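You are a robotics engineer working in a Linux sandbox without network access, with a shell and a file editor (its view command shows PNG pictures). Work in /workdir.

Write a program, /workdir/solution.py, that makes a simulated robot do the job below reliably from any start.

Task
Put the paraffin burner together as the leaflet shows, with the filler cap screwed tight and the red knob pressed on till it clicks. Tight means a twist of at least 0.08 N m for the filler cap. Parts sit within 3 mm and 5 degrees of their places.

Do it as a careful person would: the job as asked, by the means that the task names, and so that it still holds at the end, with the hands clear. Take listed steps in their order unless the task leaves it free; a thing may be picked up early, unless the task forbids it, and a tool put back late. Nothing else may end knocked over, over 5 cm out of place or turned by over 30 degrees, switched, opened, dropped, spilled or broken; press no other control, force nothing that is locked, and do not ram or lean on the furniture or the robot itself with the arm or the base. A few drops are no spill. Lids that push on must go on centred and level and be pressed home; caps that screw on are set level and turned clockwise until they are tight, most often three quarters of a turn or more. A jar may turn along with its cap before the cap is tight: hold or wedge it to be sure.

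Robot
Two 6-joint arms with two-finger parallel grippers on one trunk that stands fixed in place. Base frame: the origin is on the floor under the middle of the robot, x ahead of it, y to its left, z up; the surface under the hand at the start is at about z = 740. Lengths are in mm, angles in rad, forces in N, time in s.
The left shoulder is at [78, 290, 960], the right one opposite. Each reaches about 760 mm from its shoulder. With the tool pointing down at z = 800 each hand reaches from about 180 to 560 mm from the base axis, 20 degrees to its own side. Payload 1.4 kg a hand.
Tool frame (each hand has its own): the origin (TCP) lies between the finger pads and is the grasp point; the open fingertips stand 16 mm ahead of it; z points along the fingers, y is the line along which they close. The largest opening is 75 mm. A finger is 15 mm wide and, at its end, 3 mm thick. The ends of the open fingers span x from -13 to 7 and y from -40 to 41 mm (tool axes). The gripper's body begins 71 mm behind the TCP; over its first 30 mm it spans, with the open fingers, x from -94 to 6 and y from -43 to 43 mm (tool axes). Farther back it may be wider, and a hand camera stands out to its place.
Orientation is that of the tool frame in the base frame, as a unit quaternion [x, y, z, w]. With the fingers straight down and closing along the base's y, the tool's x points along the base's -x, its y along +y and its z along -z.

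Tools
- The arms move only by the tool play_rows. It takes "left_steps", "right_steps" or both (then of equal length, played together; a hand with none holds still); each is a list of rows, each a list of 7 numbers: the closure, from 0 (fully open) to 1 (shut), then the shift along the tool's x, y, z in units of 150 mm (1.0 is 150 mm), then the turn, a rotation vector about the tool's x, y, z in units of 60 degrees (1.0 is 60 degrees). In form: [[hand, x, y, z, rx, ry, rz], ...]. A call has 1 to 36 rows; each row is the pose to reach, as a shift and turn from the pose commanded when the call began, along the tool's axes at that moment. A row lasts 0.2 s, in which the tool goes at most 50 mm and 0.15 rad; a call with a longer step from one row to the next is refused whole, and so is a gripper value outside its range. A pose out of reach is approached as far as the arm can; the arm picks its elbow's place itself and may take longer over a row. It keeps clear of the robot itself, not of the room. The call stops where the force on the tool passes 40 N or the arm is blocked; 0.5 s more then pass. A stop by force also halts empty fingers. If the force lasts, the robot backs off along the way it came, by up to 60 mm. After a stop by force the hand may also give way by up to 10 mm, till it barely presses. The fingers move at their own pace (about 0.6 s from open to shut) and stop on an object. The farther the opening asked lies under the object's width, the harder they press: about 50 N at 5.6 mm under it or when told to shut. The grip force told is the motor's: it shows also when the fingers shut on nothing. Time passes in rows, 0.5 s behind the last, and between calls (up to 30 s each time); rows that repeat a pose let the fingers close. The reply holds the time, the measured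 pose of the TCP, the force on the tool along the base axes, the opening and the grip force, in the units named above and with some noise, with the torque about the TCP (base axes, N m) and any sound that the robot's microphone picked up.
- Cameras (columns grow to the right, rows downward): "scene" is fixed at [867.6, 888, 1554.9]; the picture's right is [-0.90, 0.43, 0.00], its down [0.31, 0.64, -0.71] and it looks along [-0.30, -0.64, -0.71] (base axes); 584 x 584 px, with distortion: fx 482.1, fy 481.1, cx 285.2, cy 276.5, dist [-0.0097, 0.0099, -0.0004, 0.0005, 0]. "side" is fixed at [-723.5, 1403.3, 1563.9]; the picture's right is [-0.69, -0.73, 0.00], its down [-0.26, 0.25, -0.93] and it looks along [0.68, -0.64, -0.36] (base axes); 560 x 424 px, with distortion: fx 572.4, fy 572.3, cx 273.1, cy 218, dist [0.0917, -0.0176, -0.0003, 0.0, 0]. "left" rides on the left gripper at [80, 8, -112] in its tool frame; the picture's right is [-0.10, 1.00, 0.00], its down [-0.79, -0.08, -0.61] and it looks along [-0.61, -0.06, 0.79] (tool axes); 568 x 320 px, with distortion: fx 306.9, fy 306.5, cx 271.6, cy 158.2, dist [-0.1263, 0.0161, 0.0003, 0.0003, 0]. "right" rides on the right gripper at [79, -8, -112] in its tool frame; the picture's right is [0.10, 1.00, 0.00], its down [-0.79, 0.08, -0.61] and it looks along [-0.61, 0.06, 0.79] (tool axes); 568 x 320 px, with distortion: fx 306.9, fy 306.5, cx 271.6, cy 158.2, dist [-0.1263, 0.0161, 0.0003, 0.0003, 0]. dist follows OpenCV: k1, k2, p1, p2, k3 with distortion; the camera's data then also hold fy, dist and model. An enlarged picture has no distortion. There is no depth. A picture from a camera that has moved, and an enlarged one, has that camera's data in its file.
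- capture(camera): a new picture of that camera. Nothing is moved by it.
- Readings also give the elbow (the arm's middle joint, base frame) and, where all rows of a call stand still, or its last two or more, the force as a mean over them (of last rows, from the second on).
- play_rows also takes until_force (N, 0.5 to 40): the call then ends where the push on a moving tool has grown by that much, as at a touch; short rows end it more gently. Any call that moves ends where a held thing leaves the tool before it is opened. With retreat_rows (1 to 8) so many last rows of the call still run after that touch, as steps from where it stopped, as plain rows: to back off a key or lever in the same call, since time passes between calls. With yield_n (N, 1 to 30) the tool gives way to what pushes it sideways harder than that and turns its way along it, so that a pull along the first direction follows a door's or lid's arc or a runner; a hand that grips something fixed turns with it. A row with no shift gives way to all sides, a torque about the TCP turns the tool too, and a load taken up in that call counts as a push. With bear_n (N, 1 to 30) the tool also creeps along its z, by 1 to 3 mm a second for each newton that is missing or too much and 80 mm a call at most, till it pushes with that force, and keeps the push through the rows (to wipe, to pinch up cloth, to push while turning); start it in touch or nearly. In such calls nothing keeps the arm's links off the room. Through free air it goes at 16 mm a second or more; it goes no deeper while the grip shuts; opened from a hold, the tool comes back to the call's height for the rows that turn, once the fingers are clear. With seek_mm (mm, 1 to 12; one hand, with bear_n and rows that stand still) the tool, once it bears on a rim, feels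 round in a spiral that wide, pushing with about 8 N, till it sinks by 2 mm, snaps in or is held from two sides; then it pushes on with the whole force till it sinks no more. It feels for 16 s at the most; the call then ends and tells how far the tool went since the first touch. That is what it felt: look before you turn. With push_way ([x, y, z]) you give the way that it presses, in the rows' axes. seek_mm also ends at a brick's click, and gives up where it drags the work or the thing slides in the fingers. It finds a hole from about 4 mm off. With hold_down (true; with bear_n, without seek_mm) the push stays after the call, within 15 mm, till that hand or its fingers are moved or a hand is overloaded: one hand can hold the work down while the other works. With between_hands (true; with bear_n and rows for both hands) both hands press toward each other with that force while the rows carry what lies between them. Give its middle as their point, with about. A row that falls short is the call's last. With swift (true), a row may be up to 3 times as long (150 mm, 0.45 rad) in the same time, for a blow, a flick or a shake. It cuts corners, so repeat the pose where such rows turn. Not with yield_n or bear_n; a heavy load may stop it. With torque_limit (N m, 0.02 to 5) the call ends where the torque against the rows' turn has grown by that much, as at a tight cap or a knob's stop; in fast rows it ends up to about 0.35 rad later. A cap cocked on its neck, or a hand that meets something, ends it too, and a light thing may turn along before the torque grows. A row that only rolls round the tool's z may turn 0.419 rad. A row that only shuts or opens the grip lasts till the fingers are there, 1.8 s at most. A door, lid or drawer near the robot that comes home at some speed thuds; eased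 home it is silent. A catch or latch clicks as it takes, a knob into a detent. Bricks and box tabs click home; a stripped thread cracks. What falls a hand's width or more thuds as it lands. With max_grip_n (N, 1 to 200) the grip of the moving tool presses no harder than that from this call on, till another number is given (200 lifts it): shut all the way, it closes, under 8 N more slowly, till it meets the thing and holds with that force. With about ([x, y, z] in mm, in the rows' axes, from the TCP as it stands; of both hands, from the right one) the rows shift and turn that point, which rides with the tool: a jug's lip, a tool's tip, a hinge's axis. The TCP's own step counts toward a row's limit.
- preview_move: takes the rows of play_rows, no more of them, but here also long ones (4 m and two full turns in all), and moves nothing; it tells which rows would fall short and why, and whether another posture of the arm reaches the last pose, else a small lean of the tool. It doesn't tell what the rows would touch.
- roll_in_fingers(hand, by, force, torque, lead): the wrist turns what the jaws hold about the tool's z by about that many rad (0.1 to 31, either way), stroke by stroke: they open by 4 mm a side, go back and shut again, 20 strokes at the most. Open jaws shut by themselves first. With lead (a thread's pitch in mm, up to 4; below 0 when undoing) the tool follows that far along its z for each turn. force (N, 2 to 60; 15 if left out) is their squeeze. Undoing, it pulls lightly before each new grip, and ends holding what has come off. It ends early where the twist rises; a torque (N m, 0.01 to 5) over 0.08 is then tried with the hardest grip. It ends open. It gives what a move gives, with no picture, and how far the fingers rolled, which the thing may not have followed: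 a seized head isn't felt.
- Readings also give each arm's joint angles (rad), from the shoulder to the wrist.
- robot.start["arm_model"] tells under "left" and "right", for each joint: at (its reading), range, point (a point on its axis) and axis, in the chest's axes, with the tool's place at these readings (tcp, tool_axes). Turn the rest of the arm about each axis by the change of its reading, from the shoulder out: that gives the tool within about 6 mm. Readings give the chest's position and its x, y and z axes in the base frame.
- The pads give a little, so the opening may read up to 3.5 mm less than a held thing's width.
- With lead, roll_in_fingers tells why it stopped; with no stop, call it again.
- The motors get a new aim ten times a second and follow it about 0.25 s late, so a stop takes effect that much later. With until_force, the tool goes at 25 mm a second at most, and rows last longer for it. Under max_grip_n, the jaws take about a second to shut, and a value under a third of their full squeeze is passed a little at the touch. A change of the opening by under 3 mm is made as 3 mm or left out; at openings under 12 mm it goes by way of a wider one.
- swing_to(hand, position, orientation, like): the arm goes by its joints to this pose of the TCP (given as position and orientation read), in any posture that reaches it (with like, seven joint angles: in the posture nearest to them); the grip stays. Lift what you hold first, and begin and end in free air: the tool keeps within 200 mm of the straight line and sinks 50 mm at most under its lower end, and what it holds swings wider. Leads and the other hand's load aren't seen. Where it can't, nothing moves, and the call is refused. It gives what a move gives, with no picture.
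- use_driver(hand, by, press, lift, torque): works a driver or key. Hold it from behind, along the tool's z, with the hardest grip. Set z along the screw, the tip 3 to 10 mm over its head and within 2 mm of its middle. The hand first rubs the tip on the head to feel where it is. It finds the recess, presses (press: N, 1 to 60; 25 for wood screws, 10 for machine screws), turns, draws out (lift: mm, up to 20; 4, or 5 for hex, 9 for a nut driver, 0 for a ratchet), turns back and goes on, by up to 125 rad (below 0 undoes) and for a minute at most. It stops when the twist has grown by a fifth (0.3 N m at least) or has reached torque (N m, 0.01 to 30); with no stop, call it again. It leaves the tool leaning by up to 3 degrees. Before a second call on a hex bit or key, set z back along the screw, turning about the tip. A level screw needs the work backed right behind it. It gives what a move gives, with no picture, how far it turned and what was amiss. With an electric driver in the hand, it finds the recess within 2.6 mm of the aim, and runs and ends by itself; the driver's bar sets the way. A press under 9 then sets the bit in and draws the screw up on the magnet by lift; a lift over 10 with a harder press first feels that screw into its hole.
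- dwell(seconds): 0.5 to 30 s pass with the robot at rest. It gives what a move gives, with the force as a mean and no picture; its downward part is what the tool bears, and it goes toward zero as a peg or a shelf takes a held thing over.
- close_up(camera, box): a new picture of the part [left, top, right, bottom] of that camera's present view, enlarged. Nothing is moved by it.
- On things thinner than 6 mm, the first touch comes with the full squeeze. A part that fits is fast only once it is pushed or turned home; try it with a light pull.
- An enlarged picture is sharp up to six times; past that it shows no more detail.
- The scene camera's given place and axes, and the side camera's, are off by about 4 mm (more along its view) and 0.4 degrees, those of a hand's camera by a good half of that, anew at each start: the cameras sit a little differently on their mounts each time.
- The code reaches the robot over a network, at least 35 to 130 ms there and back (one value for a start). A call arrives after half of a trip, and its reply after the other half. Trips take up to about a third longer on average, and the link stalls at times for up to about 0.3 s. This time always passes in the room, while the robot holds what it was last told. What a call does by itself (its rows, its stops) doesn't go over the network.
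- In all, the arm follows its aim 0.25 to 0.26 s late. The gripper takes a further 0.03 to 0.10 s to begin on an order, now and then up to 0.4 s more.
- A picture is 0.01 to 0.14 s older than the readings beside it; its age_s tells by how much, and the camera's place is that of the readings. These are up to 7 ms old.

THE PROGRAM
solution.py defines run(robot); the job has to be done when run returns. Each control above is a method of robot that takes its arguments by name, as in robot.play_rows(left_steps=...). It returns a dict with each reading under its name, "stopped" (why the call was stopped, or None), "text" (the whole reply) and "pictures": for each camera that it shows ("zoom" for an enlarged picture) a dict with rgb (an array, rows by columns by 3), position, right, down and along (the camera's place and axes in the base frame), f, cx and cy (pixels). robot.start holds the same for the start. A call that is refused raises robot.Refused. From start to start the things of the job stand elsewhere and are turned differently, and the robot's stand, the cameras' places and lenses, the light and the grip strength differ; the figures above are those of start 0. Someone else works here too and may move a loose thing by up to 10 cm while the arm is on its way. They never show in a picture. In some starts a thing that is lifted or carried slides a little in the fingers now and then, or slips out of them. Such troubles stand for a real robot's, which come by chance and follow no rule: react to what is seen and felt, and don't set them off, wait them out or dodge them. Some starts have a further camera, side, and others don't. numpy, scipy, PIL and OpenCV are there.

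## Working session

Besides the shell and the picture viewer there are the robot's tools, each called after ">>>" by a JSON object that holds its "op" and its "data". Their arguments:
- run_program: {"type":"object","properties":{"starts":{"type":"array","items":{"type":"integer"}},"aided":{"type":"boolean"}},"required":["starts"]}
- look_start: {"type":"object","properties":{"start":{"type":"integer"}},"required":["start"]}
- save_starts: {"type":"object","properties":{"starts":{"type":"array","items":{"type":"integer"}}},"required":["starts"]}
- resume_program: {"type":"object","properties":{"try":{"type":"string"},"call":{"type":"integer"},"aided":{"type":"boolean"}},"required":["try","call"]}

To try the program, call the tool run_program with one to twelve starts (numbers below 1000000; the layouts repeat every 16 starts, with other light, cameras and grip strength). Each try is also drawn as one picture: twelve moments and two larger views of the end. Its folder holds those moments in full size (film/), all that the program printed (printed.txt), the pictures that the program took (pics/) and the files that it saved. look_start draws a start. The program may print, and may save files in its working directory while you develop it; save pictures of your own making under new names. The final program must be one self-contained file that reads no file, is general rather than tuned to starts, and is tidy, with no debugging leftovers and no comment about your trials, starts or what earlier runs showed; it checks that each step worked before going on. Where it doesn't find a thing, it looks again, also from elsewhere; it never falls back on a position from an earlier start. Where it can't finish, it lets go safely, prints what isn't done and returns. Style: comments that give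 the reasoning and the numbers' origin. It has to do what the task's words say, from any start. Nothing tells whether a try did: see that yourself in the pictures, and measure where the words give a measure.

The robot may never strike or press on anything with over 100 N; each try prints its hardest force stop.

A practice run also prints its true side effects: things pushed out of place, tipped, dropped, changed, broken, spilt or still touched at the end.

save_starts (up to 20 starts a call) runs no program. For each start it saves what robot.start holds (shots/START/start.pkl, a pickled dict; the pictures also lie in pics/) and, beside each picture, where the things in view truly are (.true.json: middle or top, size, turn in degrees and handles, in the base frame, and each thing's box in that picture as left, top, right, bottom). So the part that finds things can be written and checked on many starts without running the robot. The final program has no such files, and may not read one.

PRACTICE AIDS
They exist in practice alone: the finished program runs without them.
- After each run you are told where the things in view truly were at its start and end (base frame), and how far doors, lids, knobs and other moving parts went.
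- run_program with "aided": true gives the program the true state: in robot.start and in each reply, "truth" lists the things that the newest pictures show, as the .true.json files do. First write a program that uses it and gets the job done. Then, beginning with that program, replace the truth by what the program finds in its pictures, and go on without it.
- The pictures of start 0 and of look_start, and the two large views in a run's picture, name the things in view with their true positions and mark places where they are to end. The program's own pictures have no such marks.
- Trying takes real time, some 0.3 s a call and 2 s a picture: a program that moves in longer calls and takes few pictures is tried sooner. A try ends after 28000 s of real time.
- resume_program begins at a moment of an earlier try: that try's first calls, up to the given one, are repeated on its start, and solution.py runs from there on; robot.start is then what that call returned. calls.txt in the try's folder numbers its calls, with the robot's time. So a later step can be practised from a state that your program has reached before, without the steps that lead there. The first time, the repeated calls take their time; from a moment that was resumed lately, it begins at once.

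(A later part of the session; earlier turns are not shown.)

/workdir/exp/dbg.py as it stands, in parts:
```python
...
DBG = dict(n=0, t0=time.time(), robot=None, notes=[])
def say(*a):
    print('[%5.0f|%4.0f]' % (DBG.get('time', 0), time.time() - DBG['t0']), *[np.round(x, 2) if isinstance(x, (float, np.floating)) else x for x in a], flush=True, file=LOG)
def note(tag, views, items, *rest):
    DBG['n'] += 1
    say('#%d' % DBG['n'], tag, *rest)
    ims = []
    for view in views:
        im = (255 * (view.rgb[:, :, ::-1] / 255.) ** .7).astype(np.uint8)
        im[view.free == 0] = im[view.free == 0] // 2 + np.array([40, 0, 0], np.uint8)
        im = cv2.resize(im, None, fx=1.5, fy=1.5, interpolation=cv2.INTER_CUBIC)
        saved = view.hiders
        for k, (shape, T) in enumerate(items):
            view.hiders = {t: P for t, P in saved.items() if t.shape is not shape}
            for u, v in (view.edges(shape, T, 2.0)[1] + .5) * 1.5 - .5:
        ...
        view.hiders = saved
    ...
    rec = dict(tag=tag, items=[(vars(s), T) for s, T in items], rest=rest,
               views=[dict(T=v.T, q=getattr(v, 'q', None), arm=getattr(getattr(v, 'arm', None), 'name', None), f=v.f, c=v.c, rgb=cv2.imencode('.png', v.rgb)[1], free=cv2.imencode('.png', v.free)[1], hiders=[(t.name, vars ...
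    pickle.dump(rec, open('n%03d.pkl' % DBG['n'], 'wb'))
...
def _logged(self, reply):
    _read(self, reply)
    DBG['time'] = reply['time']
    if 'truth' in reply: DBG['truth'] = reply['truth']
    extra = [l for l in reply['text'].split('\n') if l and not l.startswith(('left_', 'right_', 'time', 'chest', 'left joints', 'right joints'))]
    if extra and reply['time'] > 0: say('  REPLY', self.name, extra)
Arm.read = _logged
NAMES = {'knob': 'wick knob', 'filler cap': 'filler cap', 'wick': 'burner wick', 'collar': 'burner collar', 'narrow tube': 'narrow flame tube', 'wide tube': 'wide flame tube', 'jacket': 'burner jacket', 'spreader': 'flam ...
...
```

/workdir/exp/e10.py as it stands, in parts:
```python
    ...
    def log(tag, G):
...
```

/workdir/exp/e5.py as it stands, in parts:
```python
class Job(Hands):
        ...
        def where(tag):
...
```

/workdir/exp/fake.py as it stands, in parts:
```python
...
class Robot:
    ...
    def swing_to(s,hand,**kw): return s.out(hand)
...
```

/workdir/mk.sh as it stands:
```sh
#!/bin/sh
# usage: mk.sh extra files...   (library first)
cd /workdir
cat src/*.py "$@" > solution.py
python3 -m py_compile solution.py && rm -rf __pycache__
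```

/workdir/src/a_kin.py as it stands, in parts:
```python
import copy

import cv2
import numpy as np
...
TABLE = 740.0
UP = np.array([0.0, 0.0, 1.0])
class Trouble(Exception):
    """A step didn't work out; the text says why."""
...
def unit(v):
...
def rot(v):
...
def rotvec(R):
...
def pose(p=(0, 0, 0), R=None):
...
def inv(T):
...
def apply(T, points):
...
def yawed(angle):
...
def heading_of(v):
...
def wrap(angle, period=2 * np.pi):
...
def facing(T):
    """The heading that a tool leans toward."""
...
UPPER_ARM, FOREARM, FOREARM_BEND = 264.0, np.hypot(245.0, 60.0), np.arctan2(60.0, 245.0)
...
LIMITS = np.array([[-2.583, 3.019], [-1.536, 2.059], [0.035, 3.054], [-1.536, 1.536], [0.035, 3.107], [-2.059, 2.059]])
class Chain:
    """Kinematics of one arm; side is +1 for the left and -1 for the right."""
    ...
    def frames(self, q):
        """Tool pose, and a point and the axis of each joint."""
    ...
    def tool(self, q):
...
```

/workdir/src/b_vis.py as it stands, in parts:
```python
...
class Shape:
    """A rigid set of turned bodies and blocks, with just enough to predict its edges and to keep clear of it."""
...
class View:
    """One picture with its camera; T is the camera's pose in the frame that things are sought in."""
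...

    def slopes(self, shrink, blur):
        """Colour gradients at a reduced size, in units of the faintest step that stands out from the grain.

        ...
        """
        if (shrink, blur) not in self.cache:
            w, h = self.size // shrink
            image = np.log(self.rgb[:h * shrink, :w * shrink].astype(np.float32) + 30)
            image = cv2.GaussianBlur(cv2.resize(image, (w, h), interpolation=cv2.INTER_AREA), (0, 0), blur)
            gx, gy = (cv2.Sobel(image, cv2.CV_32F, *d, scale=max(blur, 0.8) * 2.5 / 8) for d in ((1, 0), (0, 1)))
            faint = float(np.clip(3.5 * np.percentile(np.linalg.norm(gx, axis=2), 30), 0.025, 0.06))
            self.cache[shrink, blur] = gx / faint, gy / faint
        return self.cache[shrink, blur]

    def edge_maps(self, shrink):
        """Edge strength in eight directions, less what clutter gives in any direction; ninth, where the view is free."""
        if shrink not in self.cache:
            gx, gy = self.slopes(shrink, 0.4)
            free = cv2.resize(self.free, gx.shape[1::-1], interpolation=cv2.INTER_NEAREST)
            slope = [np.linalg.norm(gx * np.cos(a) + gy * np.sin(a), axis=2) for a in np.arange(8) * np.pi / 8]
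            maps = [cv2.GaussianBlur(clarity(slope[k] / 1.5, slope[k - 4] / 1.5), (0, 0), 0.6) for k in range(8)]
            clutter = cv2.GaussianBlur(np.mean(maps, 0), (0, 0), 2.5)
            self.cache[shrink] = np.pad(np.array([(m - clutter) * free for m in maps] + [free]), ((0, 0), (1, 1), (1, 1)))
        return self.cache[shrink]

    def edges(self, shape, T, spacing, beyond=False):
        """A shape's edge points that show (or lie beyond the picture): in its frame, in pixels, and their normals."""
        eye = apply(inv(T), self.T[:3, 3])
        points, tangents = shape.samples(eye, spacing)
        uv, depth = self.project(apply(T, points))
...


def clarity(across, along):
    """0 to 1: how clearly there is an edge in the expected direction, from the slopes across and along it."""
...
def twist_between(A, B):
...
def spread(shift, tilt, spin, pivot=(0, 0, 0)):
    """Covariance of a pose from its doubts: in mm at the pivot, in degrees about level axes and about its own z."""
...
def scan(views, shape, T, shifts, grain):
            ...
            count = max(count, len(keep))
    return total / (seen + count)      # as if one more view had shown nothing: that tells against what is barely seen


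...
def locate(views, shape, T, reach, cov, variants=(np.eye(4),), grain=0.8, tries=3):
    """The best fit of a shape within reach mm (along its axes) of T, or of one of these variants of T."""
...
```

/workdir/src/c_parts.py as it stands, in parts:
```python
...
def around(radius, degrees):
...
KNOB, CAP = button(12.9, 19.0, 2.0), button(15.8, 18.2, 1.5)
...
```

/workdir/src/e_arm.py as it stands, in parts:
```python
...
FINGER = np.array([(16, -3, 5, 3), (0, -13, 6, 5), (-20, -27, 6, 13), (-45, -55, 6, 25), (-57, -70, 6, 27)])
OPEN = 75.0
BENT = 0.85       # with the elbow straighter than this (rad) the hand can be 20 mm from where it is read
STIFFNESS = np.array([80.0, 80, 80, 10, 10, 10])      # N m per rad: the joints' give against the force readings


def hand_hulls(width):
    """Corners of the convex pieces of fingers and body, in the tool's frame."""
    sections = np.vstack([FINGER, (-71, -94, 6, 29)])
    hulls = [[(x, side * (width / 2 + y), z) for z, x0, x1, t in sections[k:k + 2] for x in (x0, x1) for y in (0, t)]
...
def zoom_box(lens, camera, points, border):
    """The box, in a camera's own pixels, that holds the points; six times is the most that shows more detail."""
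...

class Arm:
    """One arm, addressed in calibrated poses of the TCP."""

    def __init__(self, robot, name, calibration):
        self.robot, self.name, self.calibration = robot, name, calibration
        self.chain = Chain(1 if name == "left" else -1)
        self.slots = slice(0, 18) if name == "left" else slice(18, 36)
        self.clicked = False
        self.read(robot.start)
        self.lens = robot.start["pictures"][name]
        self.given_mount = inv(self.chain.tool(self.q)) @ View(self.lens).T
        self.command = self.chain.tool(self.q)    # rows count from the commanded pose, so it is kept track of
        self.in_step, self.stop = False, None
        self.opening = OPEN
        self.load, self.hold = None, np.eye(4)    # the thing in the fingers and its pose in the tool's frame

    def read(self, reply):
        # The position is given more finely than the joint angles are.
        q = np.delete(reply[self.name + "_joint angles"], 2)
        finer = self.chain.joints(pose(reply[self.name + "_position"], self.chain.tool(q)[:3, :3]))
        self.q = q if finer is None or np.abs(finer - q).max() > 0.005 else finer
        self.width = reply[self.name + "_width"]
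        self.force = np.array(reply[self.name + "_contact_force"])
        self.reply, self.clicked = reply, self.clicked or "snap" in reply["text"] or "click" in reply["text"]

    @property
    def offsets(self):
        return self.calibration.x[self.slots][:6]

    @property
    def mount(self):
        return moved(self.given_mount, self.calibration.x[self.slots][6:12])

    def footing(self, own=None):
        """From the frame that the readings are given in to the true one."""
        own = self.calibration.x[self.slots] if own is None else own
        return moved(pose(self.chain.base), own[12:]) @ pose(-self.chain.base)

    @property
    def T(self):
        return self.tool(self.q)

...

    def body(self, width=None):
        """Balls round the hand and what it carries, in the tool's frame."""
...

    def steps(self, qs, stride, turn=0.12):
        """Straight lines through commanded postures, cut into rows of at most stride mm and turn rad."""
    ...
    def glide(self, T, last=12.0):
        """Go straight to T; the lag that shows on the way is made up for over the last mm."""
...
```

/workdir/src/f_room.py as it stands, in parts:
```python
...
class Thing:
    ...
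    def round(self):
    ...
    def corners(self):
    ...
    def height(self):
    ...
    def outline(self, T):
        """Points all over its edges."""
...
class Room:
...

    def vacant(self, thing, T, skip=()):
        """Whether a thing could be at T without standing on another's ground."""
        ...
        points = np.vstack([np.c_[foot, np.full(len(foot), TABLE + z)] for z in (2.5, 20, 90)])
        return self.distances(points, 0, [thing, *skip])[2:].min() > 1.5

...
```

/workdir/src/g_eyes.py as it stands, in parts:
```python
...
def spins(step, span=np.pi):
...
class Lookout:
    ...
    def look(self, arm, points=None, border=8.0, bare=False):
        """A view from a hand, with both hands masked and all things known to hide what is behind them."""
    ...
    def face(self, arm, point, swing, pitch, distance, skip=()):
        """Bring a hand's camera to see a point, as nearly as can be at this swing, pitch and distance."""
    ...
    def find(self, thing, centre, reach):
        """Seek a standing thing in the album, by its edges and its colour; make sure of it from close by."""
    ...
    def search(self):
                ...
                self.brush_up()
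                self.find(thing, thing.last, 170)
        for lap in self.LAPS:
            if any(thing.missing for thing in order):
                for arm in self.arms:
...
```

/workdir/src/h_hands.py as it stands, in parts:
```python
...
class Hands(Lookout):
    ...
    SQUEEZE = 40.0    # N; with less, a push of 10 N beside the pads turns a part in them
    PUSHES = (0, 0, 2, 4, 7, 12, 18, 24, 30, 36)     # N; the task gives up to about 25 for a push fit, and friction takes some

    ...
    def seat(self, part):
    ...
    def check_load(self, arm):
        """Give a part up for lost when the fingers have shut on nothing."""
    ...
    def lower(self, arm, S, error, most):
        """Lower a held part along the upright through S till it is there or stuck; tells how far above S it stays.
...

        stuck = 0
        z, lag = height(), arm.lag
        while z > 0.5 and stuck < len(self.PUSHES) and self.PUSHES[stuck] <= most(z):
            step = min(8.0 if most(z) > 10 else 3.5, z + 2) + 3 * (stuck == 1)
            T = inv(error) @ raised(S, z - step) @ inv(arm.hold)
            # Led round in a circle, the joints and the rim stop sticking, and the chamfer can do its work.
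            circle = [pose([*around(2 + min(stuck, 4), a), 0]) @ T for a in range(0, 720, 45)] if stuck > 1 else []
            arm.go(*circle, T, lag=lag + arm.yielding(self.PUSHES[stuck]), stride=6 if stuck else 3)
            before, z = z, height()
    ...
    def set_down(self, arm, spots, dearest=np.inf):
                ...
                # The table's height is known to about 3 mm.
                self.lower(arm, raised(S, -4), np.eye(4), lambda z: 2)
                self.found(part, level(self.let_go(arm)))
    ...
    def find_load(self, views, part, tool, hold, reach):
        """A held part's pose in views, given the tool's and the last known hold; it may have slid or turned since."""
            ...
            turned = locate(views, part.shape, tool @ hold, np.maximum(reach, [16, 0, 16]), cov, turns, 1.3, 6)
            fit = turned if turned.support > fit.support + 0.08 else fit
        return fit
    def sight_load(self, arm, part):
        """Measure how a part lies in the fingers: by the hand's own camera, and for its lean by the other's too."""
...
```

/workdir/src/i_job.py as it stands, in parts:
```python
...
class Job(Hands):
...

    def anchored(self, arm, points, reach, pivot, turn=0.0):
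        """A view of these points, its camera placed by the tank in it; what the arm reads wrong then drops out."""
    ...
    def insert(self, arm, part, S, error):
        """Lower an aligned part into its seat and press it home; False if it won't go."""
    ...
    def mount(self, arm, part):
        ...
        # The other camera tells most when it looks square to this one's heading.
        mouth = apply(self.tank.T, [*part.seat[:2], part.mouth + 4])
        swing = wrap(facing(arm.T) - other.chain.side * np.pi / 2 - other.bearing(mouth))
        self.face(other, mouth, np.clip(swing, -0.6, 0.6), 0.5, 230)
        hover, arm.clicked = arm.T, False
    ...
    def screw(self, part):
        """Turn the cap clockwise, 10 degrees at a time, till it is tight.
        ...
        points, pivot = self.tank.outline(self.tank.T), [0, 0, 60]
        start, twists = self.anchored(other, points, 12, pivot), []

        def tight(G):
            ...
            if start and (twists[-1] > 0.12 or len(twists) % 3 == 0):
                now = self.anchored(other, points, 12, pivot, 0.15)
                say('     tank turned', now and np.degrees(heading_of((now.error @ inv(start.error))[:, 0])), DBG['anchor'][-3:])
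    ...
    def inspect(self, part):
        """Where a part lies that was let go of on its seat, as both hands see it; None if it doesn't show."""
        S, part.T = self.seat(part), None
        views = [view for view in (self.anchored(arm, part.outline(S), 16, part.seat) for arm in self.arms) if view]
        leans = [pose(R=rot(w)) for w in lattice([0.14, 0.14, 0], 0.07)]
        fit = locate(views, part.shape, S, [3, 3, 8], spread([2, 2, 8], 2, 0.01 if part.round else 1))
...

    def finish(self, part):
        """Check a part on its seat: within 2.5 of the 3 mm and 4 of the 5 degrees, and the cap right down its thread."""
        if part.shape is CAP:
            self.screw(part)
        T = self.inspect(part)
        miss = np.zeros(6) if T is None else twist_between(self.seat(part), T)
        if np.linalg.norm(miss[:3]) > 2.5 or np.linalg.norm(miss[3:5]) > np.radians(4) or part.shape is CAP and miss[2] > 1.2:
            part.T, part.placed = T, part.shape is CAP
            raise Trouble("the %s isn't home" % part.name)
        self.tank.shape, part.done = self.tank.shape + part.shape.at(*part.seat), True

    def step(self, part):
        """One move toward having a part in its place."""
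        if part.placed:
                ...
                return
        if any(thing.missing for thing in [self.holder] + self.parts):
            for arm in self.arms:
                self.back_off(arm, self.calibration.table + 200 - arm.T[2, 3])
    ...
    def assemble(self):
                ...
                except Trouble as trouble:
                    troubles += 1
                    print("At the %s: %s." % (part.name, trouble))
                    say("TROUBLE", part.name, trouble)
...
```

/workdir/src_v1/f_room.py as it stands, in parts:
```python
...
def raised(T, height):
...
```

```bash
cd /workdir && cat > src/d_cal.py <<'E'


# ---------------------------------------------------------------- calibration

class Calibration:
    """What the readings don't know, by least squares over sightings of the tank from the hands.

    Unknowns: sixteen errors of each arm (see Arm.posture, footing and mount), the table's z, and x, y and turn of the
    tank for each place where it has stood.
    """
    PLAY = np.radians([0.16, 0.04, 0.04, 0.06, 0.06, 0.06])      # the gears' play, new at every pose
    # The task's figures: some mm and 2 to 6 degrees at the hand (mostly the wrist's), 0.2 degrees at the camera.
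    ARM_DOUBT = np.r_[np.radians([0.8] * 3 + [3.0] * 3), [12] * 3, 0.012, np.radians([0.4] * 3 + [0.25] * 3)]
    SURPRISE = 30.0       # a cost that six degrees of freedom all but never reach by chance

    def __init__(self):
        self.x = np.r_[np.zeros(32), TABLE]
        self.sightings, self.places, self.cost = [], [], 0.0      # places: which one each sighting shows; -1 if false

    @property
    def table(self):
        return self.x[32]

    def tank(self, place=None, x=None):
        x = self.x if x is None else x
        at = 33 + 3 * (max(self.places) if place is None else place)
        return pose(x[[at, at + 1, 32]], yawed(x[at + 2]))

    def count(self, arm):
        return sum(s[0] is arm and place >= 0 for s, place in zip(self.sightings, self.places))

    def linearise(self):
        """For each sighting: the tank's pose by it, how that changes with the arms' errors, and its weight."""
        out = []
        for arm, readings, seen, cov in self.sightings:
            P, J = arm.camera(readings) @ seen, np.zeros((6, 32))
            J[:, arm.slots] = np.transpose([twist_between(P, arm.camera(readings, step) @ seen) / step.max()
                                            for step in np.diag(self.ARM_DOUBT / 20)])
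            play = J[:, arm.slots][:, :6] * self.PLAY
            out.append((P, J, np.linalg.inv(play @ play.T + cov / 4 + spread(0.5, 0.05, 0.05))))
        return out

    def solve(self, linear, places):
        """Cost and unknowns if the sightings show these places."""
        x = np.r_[self.x[:33], np.zeros(3 * max(places) + 3)]
        expected = np.r_[np.zeros(32), TABLE, np.zeros(len(x) - 33)]
        prior = np.r_[self.ARM_DOUBT, self.ARM_DOUBT, 3.0, np.full(len(x) - 33, 1e6)] ** -2.0
        used = [(*terms, place) for terms, place in zip(linear, places) if place >= 0]
        for P, _, _, place in used:
            x[33 + 3 * place:36 + 3 * place] = P[0, 3], P[1, 3], heading_of(P[:, 0])
        H, g, cost = np.diag(prior), prior * (expected - x), prior @ (expected - x) ** 2
        for P, by_arms, W, place in used:
            miss, J = twist_between(P, self.tank(place, x)), np.c_[by_arms, np.zeros((6, len(x) - 32))]
            J[:3, [33 + 3 * place, 34 + 3 * place, 32]], J[3:, 35 + 3 * place] = -P[:3, :3].T, -P[2, :3]
            H, g, cost = H + J.T @ W @ J, g + J.T @ W @ miss, cost + miss @ W @ miss
        step = np.linalg.solve(H, g)
        return cost - step @ g + self.SURPRISE * (0.6 * max(places) + places.count(-1)), x + step

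    def update(self, arm, seen, cov):
        """Take in the tank's pose in the frame of an arm's camera; False if it can't be right."""
        self.sightings.append((arm, arm.readings, seen, cov))
        linear, places = self.linearise(), self.places + [max(self.places + [0])]
        if self.solve(linear, places)[0] > self.cost + 0.5 * self.SURPRISE:
            # The tank may have been moved before one of the last sightings, or one of them may be false.
            choices = [places]
            for k in range(len(places))[-8:]:
                choices.append(places[:k] + [max(places[:k] + [-1]) + 1] * (len(places) - k))
                choices.append(places[:k] + [-1] + places[k + 1:])
            places = min((c for c in choices if max(c) >= 0), key=lambda choice: self.solve(linear, choice)[0])
        self.places, self.x = places, self.solve(linear, places)[1]
        self.cost, self.x = self.solve(self.linearise(), places)
        return places[-1] >= 0
E
python3 - <<'E'
import re
p='/workdir/src/e_arm.py'; s=open(p).read()
a=s.index('class Arm:'); b=s.index('    def body(self')
s=s[:a]+'''class Arm:
    """One arm, addressed in calibrated poses of the TCP. q stands for true joint angles, readings for the motors' own."""

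    def __init__(self, robot, name, calibration):
        self.robot, self.name, self.calibration = robot, name, calibration
        self.chain = Chain(1 if name == "left" else -1)
        self.slots = slice(0, 16) if name == "left" else slice(16, 32)
        self.clicked = False
        self.read(robot.start)
        # The camera sits up to 7 mm from its given place; the open fingers in its picture show where.
        self.lens = robot.start["pictures"][name]
        view = View(self.lens)
        self.given_mount = view.T = inv(self.chain.tool(self.readings)) @ view.T
        self.seat = inv(locate([view], JAWS, np.eye(4), 12, spread(5, 0.01, 0.01)).T) @ view.T
        self.command = self.chain.tool(self.readings)     # rows count from the commanded pose, so it is kept track of
        self.in_step, self.stop = False, None
        self.opening, self.trim = OPEN, np.zeros(6)       # trim: what the joints gave to the load when last settled
        self.load, self.hold = None, np.eye(4)            # the thing in the fingers and its pose in the tool's frame

    def read(self, reply):
        # The position is given more finely than the joint angles are.
        angles = np.delete(reply[self.name + "_joint angles"], 2)
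        finer = self.chain.joints(pose(reply[self.name + "_position"], self.chain.tool(angles)[:3, :3]))
        self.readings = angles if finer is None or np.abs(finer - angles).max() > 0.005 else finer
        self.width = reply[self.name + "_width"]
        self.force = np.array(reply[self.name + "_contact_force"])
        self.reply, self.clicked = reply, self.clicked or "snap" in reply["text"] or "click" in reply["text"]

    def errors(self, change=0.0):
        return self.calibration.x[self.slots] + change

    def posture(self, readings, change=0.0):
        """The true joint angles: each has its offset, and together they shift the hand, by about 0.125 rad each at most."""
        errors, (T, points, axes) = self.errors(change), self.chain.frames(readings)
        shift = np.linalg.solve(np.c_[np.cross(axes, T[:3, 3] - points), axes].T, np.r_[errors[6:9], 0, 0, 0])
        return readings + errors[:6] + shift / max(np.abs(shift).max() / (0.125 + errors[9]), 1)

    def footing(self, change=0.0):
        """The slight tilt of the whole arm about its base."""
        return pose(self.chain.base, rot(self.errors(change)[10:13])) @ pose(-self.chain.base)

    def mount(self, change=0.0):
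        """The camera's pose in the tool's frame; the fingers don't show a turn about themselves."""
        return pose(R=rot(self.errors(change)[13:])) @ self.seat

    def camera(self, readings, change=0.0):
        return self.footing(change) @ self.chain.tool(self.posture(readings, change)) @ self.mount(change)

    @property
    def q(self):
        return self.posture(self.readings)

    @property
    def T(self):
        return self.footing() @ self.chain.tool(self.q)

    @property
    def lag(self):
        return self.chain.joints(self.command) - self.readings

    def joints(self, T):
        q = self.chain.joints(inv(self.footing()) @ T)
        if q is None or q[2] < STRAIGHT:
            raise Trouble("the %s hand can't reach %s" % (self.name, T[:3, 3].round()))
        return q

    def readings_at(self, q, rounds=4):
        readings = q
        for _ in range(rounds):
            readings = readings + q - self.posture(readings)
        return readings

    def margin(self, T):
        """Least distance (rad) to a joint's stop, as it is and as it is read, or to the straight elbow; negative out of reach."""
        q = self.chain.joints(inv(self.footing()) @ T)
        if q is None:
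            return -1.0
        both = np.array([q, self.readings_at(q, 1)])
        return min((both - LIMITS[:, 0]).min(), (LIMITS[:, 1] - both).min(), (q[2] - STRAIGHT) / 2)

    def bearing(self, point):
        return heading_of(point[:2] - self.chain.base[:2])

    def balls(self, qs, local):
        """For each posture, the balls that ride with the tool and those of forearm and wrist, in the base frame."""
        out, footing = [], self.footing()
        for q in qs:
            T, (_, _, elbow, wrist, hand, _), _ = self.chain.frames(q)
            links = [elbow, (elbow + wrist) / 2, (elbow + 3 * wrist) / 4, wrist, hand]
            out.append(np.c_[apply(footing, np.vstack([apply(T, local[:, :3]), links])), np.r_[local[:, 3], 60, 60, 55, 50, 45]])
        return np.array(out)

'''+s[b:]
a=s.index('    def steps(self')
s=s[:a]+'''    def steps(self, qs, stride, lag=0.0):
        """Commands along straight lines through postures, cut into rows of at most stride mm and 0.12 rad."""
        rows, A = [], self.command
        for q in qs:
            B = self.chain.tool(self.readings_at(q) + lag)
            d, w = B[:3, 3] - A[:3, 3], rotvec(A[:3, :3].T @ B[:3, :3])
            n = int(max(np.linalg.norm(d) / stride, np.linalg.norm(w) / 0.12)) + 1
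            rows += [pose(A[:3, 3] + d * k / n, A[:3, :3] @ rot(w * k / n)) for k in range(1, n + 1)]
            A = B
        return rows

    def go(self, *poses, stride=12.0, lag=0.0):
        """Go through poses in straight lines; load and friction leave the joints behind, which lag can make up for."""
        return self.play(self.steps([self.joints(T) for T in poses], stride, lag))

    def settle(self, T, within):
        """Bring the tool to T, till the foot of its load (or the TCP) reads within so many mm of its place.

        Each joint sticks within 0.004 to 0.008 rad of its command. A dying sway about the foot frees them all, and they
        come to rest in the middle of that band. Each try still scatters by half a mm, so the trim is the mean of all.
        """
        foot, lags = self.hold[:3, 3] if self.load else np.zeros(3), [self.trim]
        F = pose(apply(T, foot), yawed(self.bearing(T[:3, 3])))
        sway = [F @ pose(R=rot(around(0.02 * (1 - k / 12), 90 * k) @ [[1, 0, 0], [0, 0.6, 1]])) @ inv(F) @ T for k in range(13)]
        while len(lags) < 6 and self.go(*sway, lag=self.trim):
            lags.append(self.lag)
            self.trim, miss = np.mean(lags, 0), apply(self.T, foot) - apply(T, foot)
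            say('      settle', miss, 'lag', self.lag * 1000)
            if np.hypot(*miss[:2]) < within and abs(miss[2]) < 1.5 + within:
                return

    def approach(self, T):
        """Come to rest near T and learn the trim there; for a start it is the lag as it is."""
        self.trim = self.lag
        self.settle(T, np.inf)
        self.trim = self.lag

    def yielding(self, force):
        """How far the joints' commands must lie beyond them to press down with this force (N)."""
        T, points, axes = self.chain.frames(self.q)
        return -force * np.cross(axes, T[:3, 3] - points)[:, 2] / 1000 / STIFFNESS

    def sync(self):
        """Name the present pose outright, in free air: after a stop the robot's command isn't known."""
        for _ in range(0 if self.in_step else 4):
            T = self.chain.tool(self.readings)
            try:
                self.read(self.robot.swing_to(hand=self.name, position=T[:3, 3].tolist(), like=np.insert(self.readings, 2, 0).tolist(),
                                              orientation=Rotation.from_matrix(T[:3, :3]).as_quat().tolist()))
            except self.robot.Refused:      # right at the limit of how near it may come to itself
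                self.go(pose(10 * (UP + unit(T[:3, 3] - self.chain.base))) @ self.T)
            else:
                self.command, self.in_step = T, True
                return

    def fingers(self, opening, **options):
        self.opening = opening
        self.play([self.command] * 3, **options)

    def picture(self, points=None, border=8.0):
        """A view in the calibrated frame, enlarged to these points and border mm around them."""
        if points is None:
            view = View(self.robot.capture(camera=self.name)["pictures"][self.name])
        else:
            box = zoom_box(self.lens, self.camera(self.readings), points, border)
            view = View(self.robot.close_up(camera=self.name, box=box)["pictures"]["zoom"])
        readings = self.chain.joints(view.T @ inv(self.given_mount))
        self.readings = self.readings if readings is None else readings
        view.T, view.arm, view.readings = self.camera(self.readings), self, self.readings
        return view
'''
s=s.replace('''OPEN = 75.0
BENT = 0.85       # with the elbow straighter than this (rad) the hand can be 20 mm from where it is read
''','''OPEN = 75.0
# The edges of the open fingers that the hand's own camera sees, from their tips back.
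JAWS = Shape(lines=[np.r_[a, b] * [1, side, 1, 1, side, 1] for side in (1, -1) for edge in (
    [(-10.8, 37.5, 8), (-25, 37.5, -12), (-32.6, 37.5, -25)], [(6.4, 38, 14.5), (6.4, 39.5, 14.5)],
    [(7.4, 40.2, 13), (7.4, 41.3, 0), (7.4, 45.2, -15), (7.4, 51.2, -30), (7.4, 61, -54)]) for a, b in zip(edge, edge[1:])])
STRAIGHT = FOREARM_BEND + 0.16    # the elbow's angle at which, for all one knows, it may be read as straight
BENT = 0.95       # with the elbow straighter than this (rad) the hand's scatter and the calibration's errors grow
''')
open(p,'w').write(s)

p='/workdir/src/b_vis.py'; s=open(p).read()
a=s.index('        if (shrink, blur) not in self.cache:'); b=s.index('    def edges(self')
s=s[:a]+'''        w, h = self.size // shrink
        image = np.log(self.rgb[:h * shrink, :w * shrink].astype(np.float32) + 30)
        image = cv2.GaussianBlur(cv2.resize(image, (w, h), interpolation=cv2.INTER_AREA), (0, 0), blur)
        gx, gy = (cv2.Sobel(image, cv2.CV_32F, *d, scale=max(blur, 0.8) * 2.5 / 8) for d in ((1, 0), (0, 1)))
        faint = float(np.clip(3.5 * np.percentile(np.linalg.norm(gx[::3, ::3], axis=2), 30), 0.025, 0.06))
        return gx / faint, gy / faint

    def edge_maps(self, shrink):
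        """Edge strength in eight directions, less what clutter gives in any direction; ninth, where the view is free.

        They are kept in hundredths, as bytes, since a search needs those of many pictures.
        """
        if shrink not in self.cache:
            gx, gy = self.slopes(shrink, 0.4)
            free = cv2.resize(self.free, gx.shape[1::-1], interpolation=cv2.INTER_NEAREST)
            slope = [np.linalg.norm(gx * np.cos(a) + gy * np.sin(a), axis=2) for a in np.arange(8, dtype=np.float32) * np.pi / 8]
            maps = [cv2.GaussianBlur(clarity(slope[k] / 1.5, slope[k - 4] / 1.5), (0, 0), 0.6) for k in range(8)]
            clutter = cv2.GaussianBlur(np.mean(maps, 0), (0, 0), 2.5)
            maps = np.round(100 * np.array([(m - clutter) * free for m in maps] + [free])).astype(np.int8)
            self.cache[shrink] = np.pad(maps, ((0, 0), (1, 1), (1, 1)))
        return self.cache[shrink]

'''+s[b:]
s=s.replace("    def slopes(self, shrink, blur):","    @functools.lru_cache(maxsize=12)\n    def slopes(self, shrink, blur):")
s=s.replace("return total / (seen + count)      # as if","return total / (seen + 100 * count)    # as if")
open(p,'w').write(s)
p='/workdir/src/a_kin.py'; s=open(p).read()
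s=s.replace("import copy\n","import copy\nimport functools\n")
open(p,'w').write(s)
E
grep -n "\.q\b\|\.mount\b\|\.offsets\|\.tool(\|glide\|settle" src/[f-i]*.py | cut -c1-160
```

```text
src/f_room.py:161:            bulk = self.other(arm).bulk(self.other(arm).q if other_q is None else other_q)
src/f_room.py:182:        balls = other.balls([other.q], hand_balls(other.width))[0]
src/f_room.py:201:        qs = np.array([arm.q, arm.joints(goal)] + [arm.joints(T) for T in poses[2:] if arm.margin(T) > 0.06])
src/g_eyes.py:78:            way = self.room.route(arm, goal, body) if room_left(other.q) > (10 if last_try else 40) else None
src/g_eyes.py:93:        body, lens, tries = arm.body(), arm.mount[:3, 3], 0
src/g_eyes.py:147:        DBG.setdefault('sightings', []).append((arm.name, arm.q, arm.given_mount, inv(view.T) @ fit.T, fit.cov))
src/g_eyes.py:194:            view.T, view.cache = view.arm.camera(view.q), {}
src/h_hands.py:136:                arm.glide(raised(G, 8))
src/h_hands.py:139:            arm.settle(G, 1.0)
src/h_hands.py:225:                arm.settle(raised(S, 8) @ inv(arm.hold), 1.0)
src/i_job.py:56:        arm.glide(inv(error) @ raised(H, 10) @ inv(arm.hold))
src/i_job.py:58:            arm.settle(inv(error) @ H @ inv(arm.hold))
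src/i_job.py:208:                    self.mount(arm, part)
```

```bash
cd /workdir && cat > rep.py <<'E'
def rep(f,*pairs):
    p='/workdir/'+f; s=open(p).read()
    for a,b in zip(pairs[::2],pairs[1::2]):
        assert s.count(a)==1,(f,s.count(a),a)
        s=s.replace(a,b)
    open(p,'w').write(s)
def between(f,a,b,new):
    p='/workdir/'+f; s=open(p).read(); i=s.index(a); j=s.index(b,i) if b else len(s)
    open(p,'w').write(s[:i]+new+s[j:])
E
python3 - <<'E'
from rep import *
rep('src/e_arm.py','''        """Come to rest near T and learn the trim there; for a start it is the lag as it is."""
        self.trim = self.lag
''','''        """Come to rest near T, and learn the trim there."""
        self.trim = self.lag * bool(self.load)
''')
rep('src/f_room.py','[thing, *skip])[2:].min() > 1.5','[thing, *skip])[3:].min() > 1.5',
 'def vacant(self, thing, T, skip=()):','def vacant(self, thing, T):','[thing, *skip]','[thing]')
rep('src/g_eyes.py','arm.mount[:3, 3]','arm.mount()[:3, 3]',
 "(arm.name, arm.q, arm.given_mount,","(arm.name, arm.readings, arm.seat,",'view.arm.camera(view.q)','view.arm.camera(view.readings)',
 '''                self.find(thing, thing.last, 170)
''','''                self.find(thing, thing.last, 170)
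            thing.last = None
''')
rep('src/h_hands.py','arm.glide(raised(G, 8))','arm.approach(raised(G, 8))',
 '(0, 0, 2, 4, 7, 12, 18, 24, 30, 36)  ','(0, 0, 1, 2, 4, 7, 12, 18, 24, 30, 36)',
 '''        stuck = 0
        z, lag = height(), arm.lag
''','''        stuck = 0
        z = height()
''','min(8.0 if most(z) > 10 else 3.5, z + 2)','min(10.0 if most(z) > 10 else 4.5, z + 2)','lag=lag + arm.yielding','lag=arm.trim + arm.yielding',
 'around(2 + min(stuck, 4), a)','around(1 + min(stuck, 5), a)',
 '''                arm.settle(raised(S, 8) @ inv(arm.hold), 1.0)
''','''                arm.approach(raised(S, 16) @ inv(arm.hold))
                arm.settle(raised(S, 8) @ inv(arm.hold), 1.0)
''','np.eye(4), lambda z: 2)','np.eye(4), lambda z: 2 * (z > 7))',
 'turned.support > fit.support + 0.08','turned.support > max(fit.support + 0.1, 0.38)')
between('src/i_job.py','    def anchored(','    def mount(','''    def anchored(self, arm, points, pivot, turn=0.0):
        """A view of these points, its camera placed by the tank in it; what the arm reads wrong then drops out."""
        view = self.look(arm, points, 12)
        view.hiders.pop(self.tank)
        fit = locate([view], self.tank.shape, self.tank.T, 12, spread(2.5, 0.3, 0.5 + 57 * turn, pivot), spins(0.03, turn), 1.0)
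        DBG['anchor'] = DBG.get('anchor', [])[-3:] + [fit.support, fit.count, apply(fit.T, pivot) - apply(self.tank.T, pivot)]
        if fit.support < 0.25 or fit.count < 60:
            note("no tank", [view], [(self.tank.shape, fit.T)], *DBG['anchor'][-3:])
            return None
        view.error = self.tank.T @ inv(fit.T)
        view.T, view.hiders[self.tank] = view.error @ view.T, self.tank.T
        return view

    def mouth(self, part):
        return apply(self.tank.T, [*part.seat[:2], part.mouth + 4])

    def sight(self, arm, part, reach):
        """See a held part against the tank from two sides; gives what takes its pose as read to the true one."""
        self.check_load(arm)
        other, pivot, radius = self.room.other(arm), np.r_[part.seat[:2], part.mouth], part.corners[-1, 0] + 6
        below = apply(self.tank.T, [pivot + [*around(radius, a), z] for a in (0, 90, 180, 270) for z in (0, -25)])
        points = np.vstack([part.outline(arm.T @ arm.hold), below])
        views = own, _ = [self.anchored(each, points, pivot) for each in (arm, other)]
        if not own:
            # A hand that leans far looks over the tank; the other one then has to see both sides.
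            self.sight_load(arm, part)
            swing = wrap(facing(other.T) - other.bearing(self.mouth(part)))
            if self.face(other, self.mouth(part), -0.8 * np.sign(swing), 0.5, 230):
                views.append(self.anchored(other, points, pivot))
        views = [view for view in views if view]
        if not views:
            raise Trouble("the tank isn't where it was")
        for view in views:
            view.hiders.pop(part)
        tool = own.error @ arm.T if own else arm.T
        fit = self.find_load(views, part, tool, arm.hold, [reach, 2 if own else reach, reach])
        rel = inv(self.tank.T) @ fit.T
        note('sight ' + part.name, views, [(self.tank.shape, self.tank.T), (part.shape, fit.T)], *DBG['anchor'], '| part', fit.support, fit.count, 'dhold', twist_between(arm.hold, inv(tool) @ fit.T) * [1, 1, 1, 57, 57, 57])
        say('    off', rel[:3, 3] - pivot, 'tilt', np.degrees(rel[:2, 2]), 'sd', np.sqrt(np.diag(fit.cov)) * [1, 1, 1, 57, 57, 57] if fit.count else None)
        if fit.support < 0.2:
            raise Trouble("the %s doesn't show in the fingers" % part.name)
        arm.hold = inv(tool) @ fit.T if own else arm.hold
        return fit.T @ inv(arm.T @ arm.hold)

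    def align(self, arm, part, S):
        """Bring a held part upright and right over the mouth of its seat; gives the error of the readings there."""
        H, planned = raised(S, part.mouth - part.seat[2] + 6), arm.hold
        error = self.sight(arm, part, 10)
        if np.linalg.norm(twist_between(planned, arm.hold)[3:]) > 0.12:
            raise Trouble("the %s has turned in the fingers" % part.name)
        arm.approach(inv(error) @ raised(H, 8) @ inv(arm.hold))
        for _ in range(3):
            arm.settle(inv(error) @ H @ inv(arm.hold), 0.7)
            expected, error = error @ arm.T @ arm.hold, self.sight(arm, part, 5)
            miss = twist_between(expected, error @ arm.T @ arm.hold)
            # The tightest fits, wick and collar, are still led in from 1 mm off.
            if np.hypot(*miss[:2]) < 1.0 and np.linalg.norm(miss[3:6 - part.round]) < 0.02:
                break
        arm.settle(inv(error) @ raised(H, -2) @ inv(arm.hold), 0.5)
        return error

    def insert(self, arm, part, S, error):
        """Lower an aligned part into its seat and press it home; False if it won't go."""
        if part.shape is KNOB:
            # Its spring begins right in the mouth. Pushed hard, the arm reads too low, so only the click tells.
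            self.lower(arm, S, error, lambda z: 2)
            T = arm.T
            for push in self.PUSHES[4:]:
                if not arm.clicked:
                    arm.go(T, lag=arm.yielding(push), stride=6)
                    self.check_load(arm)
                    say('    press', push, (inv(S) @ error @ arm.T @ arm.hold)[:3, 3], arm.force)
            return arm.clicked
        thread = 5.0 if part.shape is CAP else 0      # the cap stops where its thread begins
        home, depth = raised(S, thread), part.mouth - part.seat[2] - thread
        for aside in (1.0, 1.5, np.inf):
            # A part that still stands on the rim is never forced; one that is nearly home needs no more than a nudge.
            if self.lower(arm, home, error, lambda z: 7 if z > depth - 4 else 24 if z > 2.5 else 2) > 3:
                return False
            # It may have slid in the fingers instead of going in, and the play of stacked parts adds up to nearly 3 mm.
            error = self.sight(arm, part, 6)
            x, y, z = (inv(home) @ error @ arm.T @ arm.hold)[:3, 3]
            if z < 2.0 and np.hypot(x, y) < aside:
                return True
            if z < 2.0:
                arm.settle(inv(error) @ raised(home, 3) @ inv(arm.hold), 0.7)
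        return False

''')
rep('src/i_job.py','''        mouth = apply(self.tank.T, [*part.seat[:2], part.mouth + 4])
        swing = wrap(facing(arm.T) - other.chain.side * np.pi / 2 - other.bearing(mouth))
        self.face(other, mouth, np.clip''','''        swing = wrap(facing(arm.T) - other.chain.side * np.pi / 2 - other.bearing(self.mouth(part)))
        self.face(other, self.mouth(part), np.clip''',
 'self.anchored(other, points, 12, pivot), []','self.anchored(other, points, pivot), []','self.anchored(other, points, 12, pivot, 0.15)','self.anchored(other, points, pivot, 0.15)',
 '''        S, part.T = self.seat(part), None
        views = [view for view in (self.anchored(arm, part.outline(S), 16, part.seat) for arm in self.arms) if view]
''','''        S = self.seat(part)
        points = np.vstack([part.outline(raised(S, height)) for height in (-15, 10)])
        views = [view for view in (self.anchored(arm, points, part.seat) for arm in self.arms) if view]
        for view in views:
            view.hiders.pop(part)
''')
between('src/i_job.py','    def finish(','    def step(','''    def finish(self, part):
        """Check that a part is down on its seat, which leaves it under 3 mm of play, and the cap right down its thread."""
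        if part.shape is CAP:
            self.screw(part)
        T = self.inspect(part)
        miss = np.zeros(6) if T is None else twist_between(self.seat(part), T)
        if miss[2] > (1.2 if part.shape is CAP else 2.2) or np.hypot(*miss[:2]) > 3.5 or np.hypot(*miss[3:5]) > np.radians(4):
            part.T, part.placed = T, part.shape is CAP
            raise Trouble("the %s isn't home" % part.name)
        self.tank.shape += part.shape.at(*part.seat + miss[:3] * [1, 1, 0])
        part.T, part.done = None, True

''')
rep('src/i_job.py','''        if any(thing.missing for thing in [self.holder] + self.parts):
''','''        if part.T is None or any(thing.last is not None for thing in self.room.things):
''','''                    troubles += 1
''','''                    troubles += 4 if "nowhere" in str(trouble) else 1
''')
rep('exp/dbg.py',"'[%5.0f|%4.0f]' % (DBG.get('time', 0), time.time() - DBG['t0'])","'[%5.0f|%4.0f %4.0f]' % (DBG.get('time', 0), time.time() - DBG['t0'], time.process_time())",
 "getattr(v, 'q', None)","getattr(v, 'readings', None)",
 "    DBG['time'] = reply['time']\n","""    DBG['time'] = reply['time']
    if time.time() - DBG['t0'] > 6500 and not DBG.get('over'):
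        DBG['over'] = True
        raise SystemExit('dev time limit')
""")
open('exp/dbg.py','a').write('''
_run = run
def run(robot):
    import cProfile, pstats, resource
    prof = cProfile.Profile(time.process_time)
    try:
        prof.runcall(_run, robot) if PROFILE else _run(robot)
    finally:
        say('END rss', resource.getrusage(resource.RUSAGE_SELF).ru_maxrss // 1024)
        pickle.dump(DBG.get('sightings'), open('sightings.pkl', 'wb'))
        if PROFILE: prof.dump_stats('prof.out')
PROFILE = False
''')
E
./mk.sh exp/dbg.py; (OMP_NUM_THREADS=1 timeout 280 python3 exp/fake.py 0,1,3 & OMP_NUM_THREADS=1 timeout 280 python3 exp/fake.py 5,6,9; wait)
```

```text
== layout 0 done cpu 97 s, robot 1200 s  |knob 3.6 l 0 |filler cap 5.3 l 10 screw l0/25 |wick 2.9 l 20 |collar 5.7 l 20 |narrow tube 6.5 l 60 |wide tube 1.4 l 20 |jacket 11.0 r 68 |spreader 9.1 l 28 |leg 3.2 l 36 |leg 4.5 l 52 |leg 6.3 r 60 |pot stand 7.4 l 20
== layout 5 done cpu 117 s, robot 1382 s  |knob 4.7 l 20 |filler cap 7.5 l 28 screw l28/9 |wick 4.4 l 44 |collar 20.4 r 52 (direct inf) ->[380. 40.] |collar 5.7 l 20 |narrow tube 1.7 l 20 |wide tube 2.0 l 28 |jacket 29.6 r 74 (direct inf) ->[410. 190.] |jacket 3.3 l 28 |spreader 8.9 l 28 |leg 6.3 l 60 |leg 7.8 r 68 |leg 9.0 r 10 (direct inf) ->[350. 10.] |leg 1.0 l 10 |pot stand 8.7 l 28
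== layout 6 done cpu 90 s, robot 1231 s  |knob 5.7 l 28 |filler cap 4.9 l 0 screw l0/25 |wick 2.5 l 20 |collar 5.8 l 20 |narrow tube 3.3 l 44 |wide tube 2.0 l 28 |jacket 3.2 l 28 |spreader 9.0 l 28 |leg 4.7 l 52 |leg 6.9 r 60 |leg 9.7 r 36 (direct inf) ->[380. 40.] |leg 1.2 l 20 |pot stand 7.2 l 20
== layout 1 done cpu 113 s, robot 1252 s  |knob 6.2 l 28 |filler cap 5.3 l 10 screw l0/25 |wick 3.4 l 36 |collar 4.3 l 0 |narrow tube 2.4 l 36 |wide tube 2.0 l 28 |jacket 6.6 r 52 |spreader 15.3 r 52 |leg 8.7 r 10 (direct 11) ->[320. -20.] |leg 0.9 l 10 |leg 3.3 r 44 |leg 4.4 r 52 |pot stand 9.8 l 28
```

```bash
cd /workdir && python3 - <<'E'
from rep import *
rep('exp/dbg.py','cProfile.Profile(time.process_time)','cProfile.Profile()','PROFILE = False','PROFILE = True')
E
./mk.sh exp/dbg.py; python3 -c "import ast;ast.parse(open('solution.py').read())"
```

```text
(no output)
```

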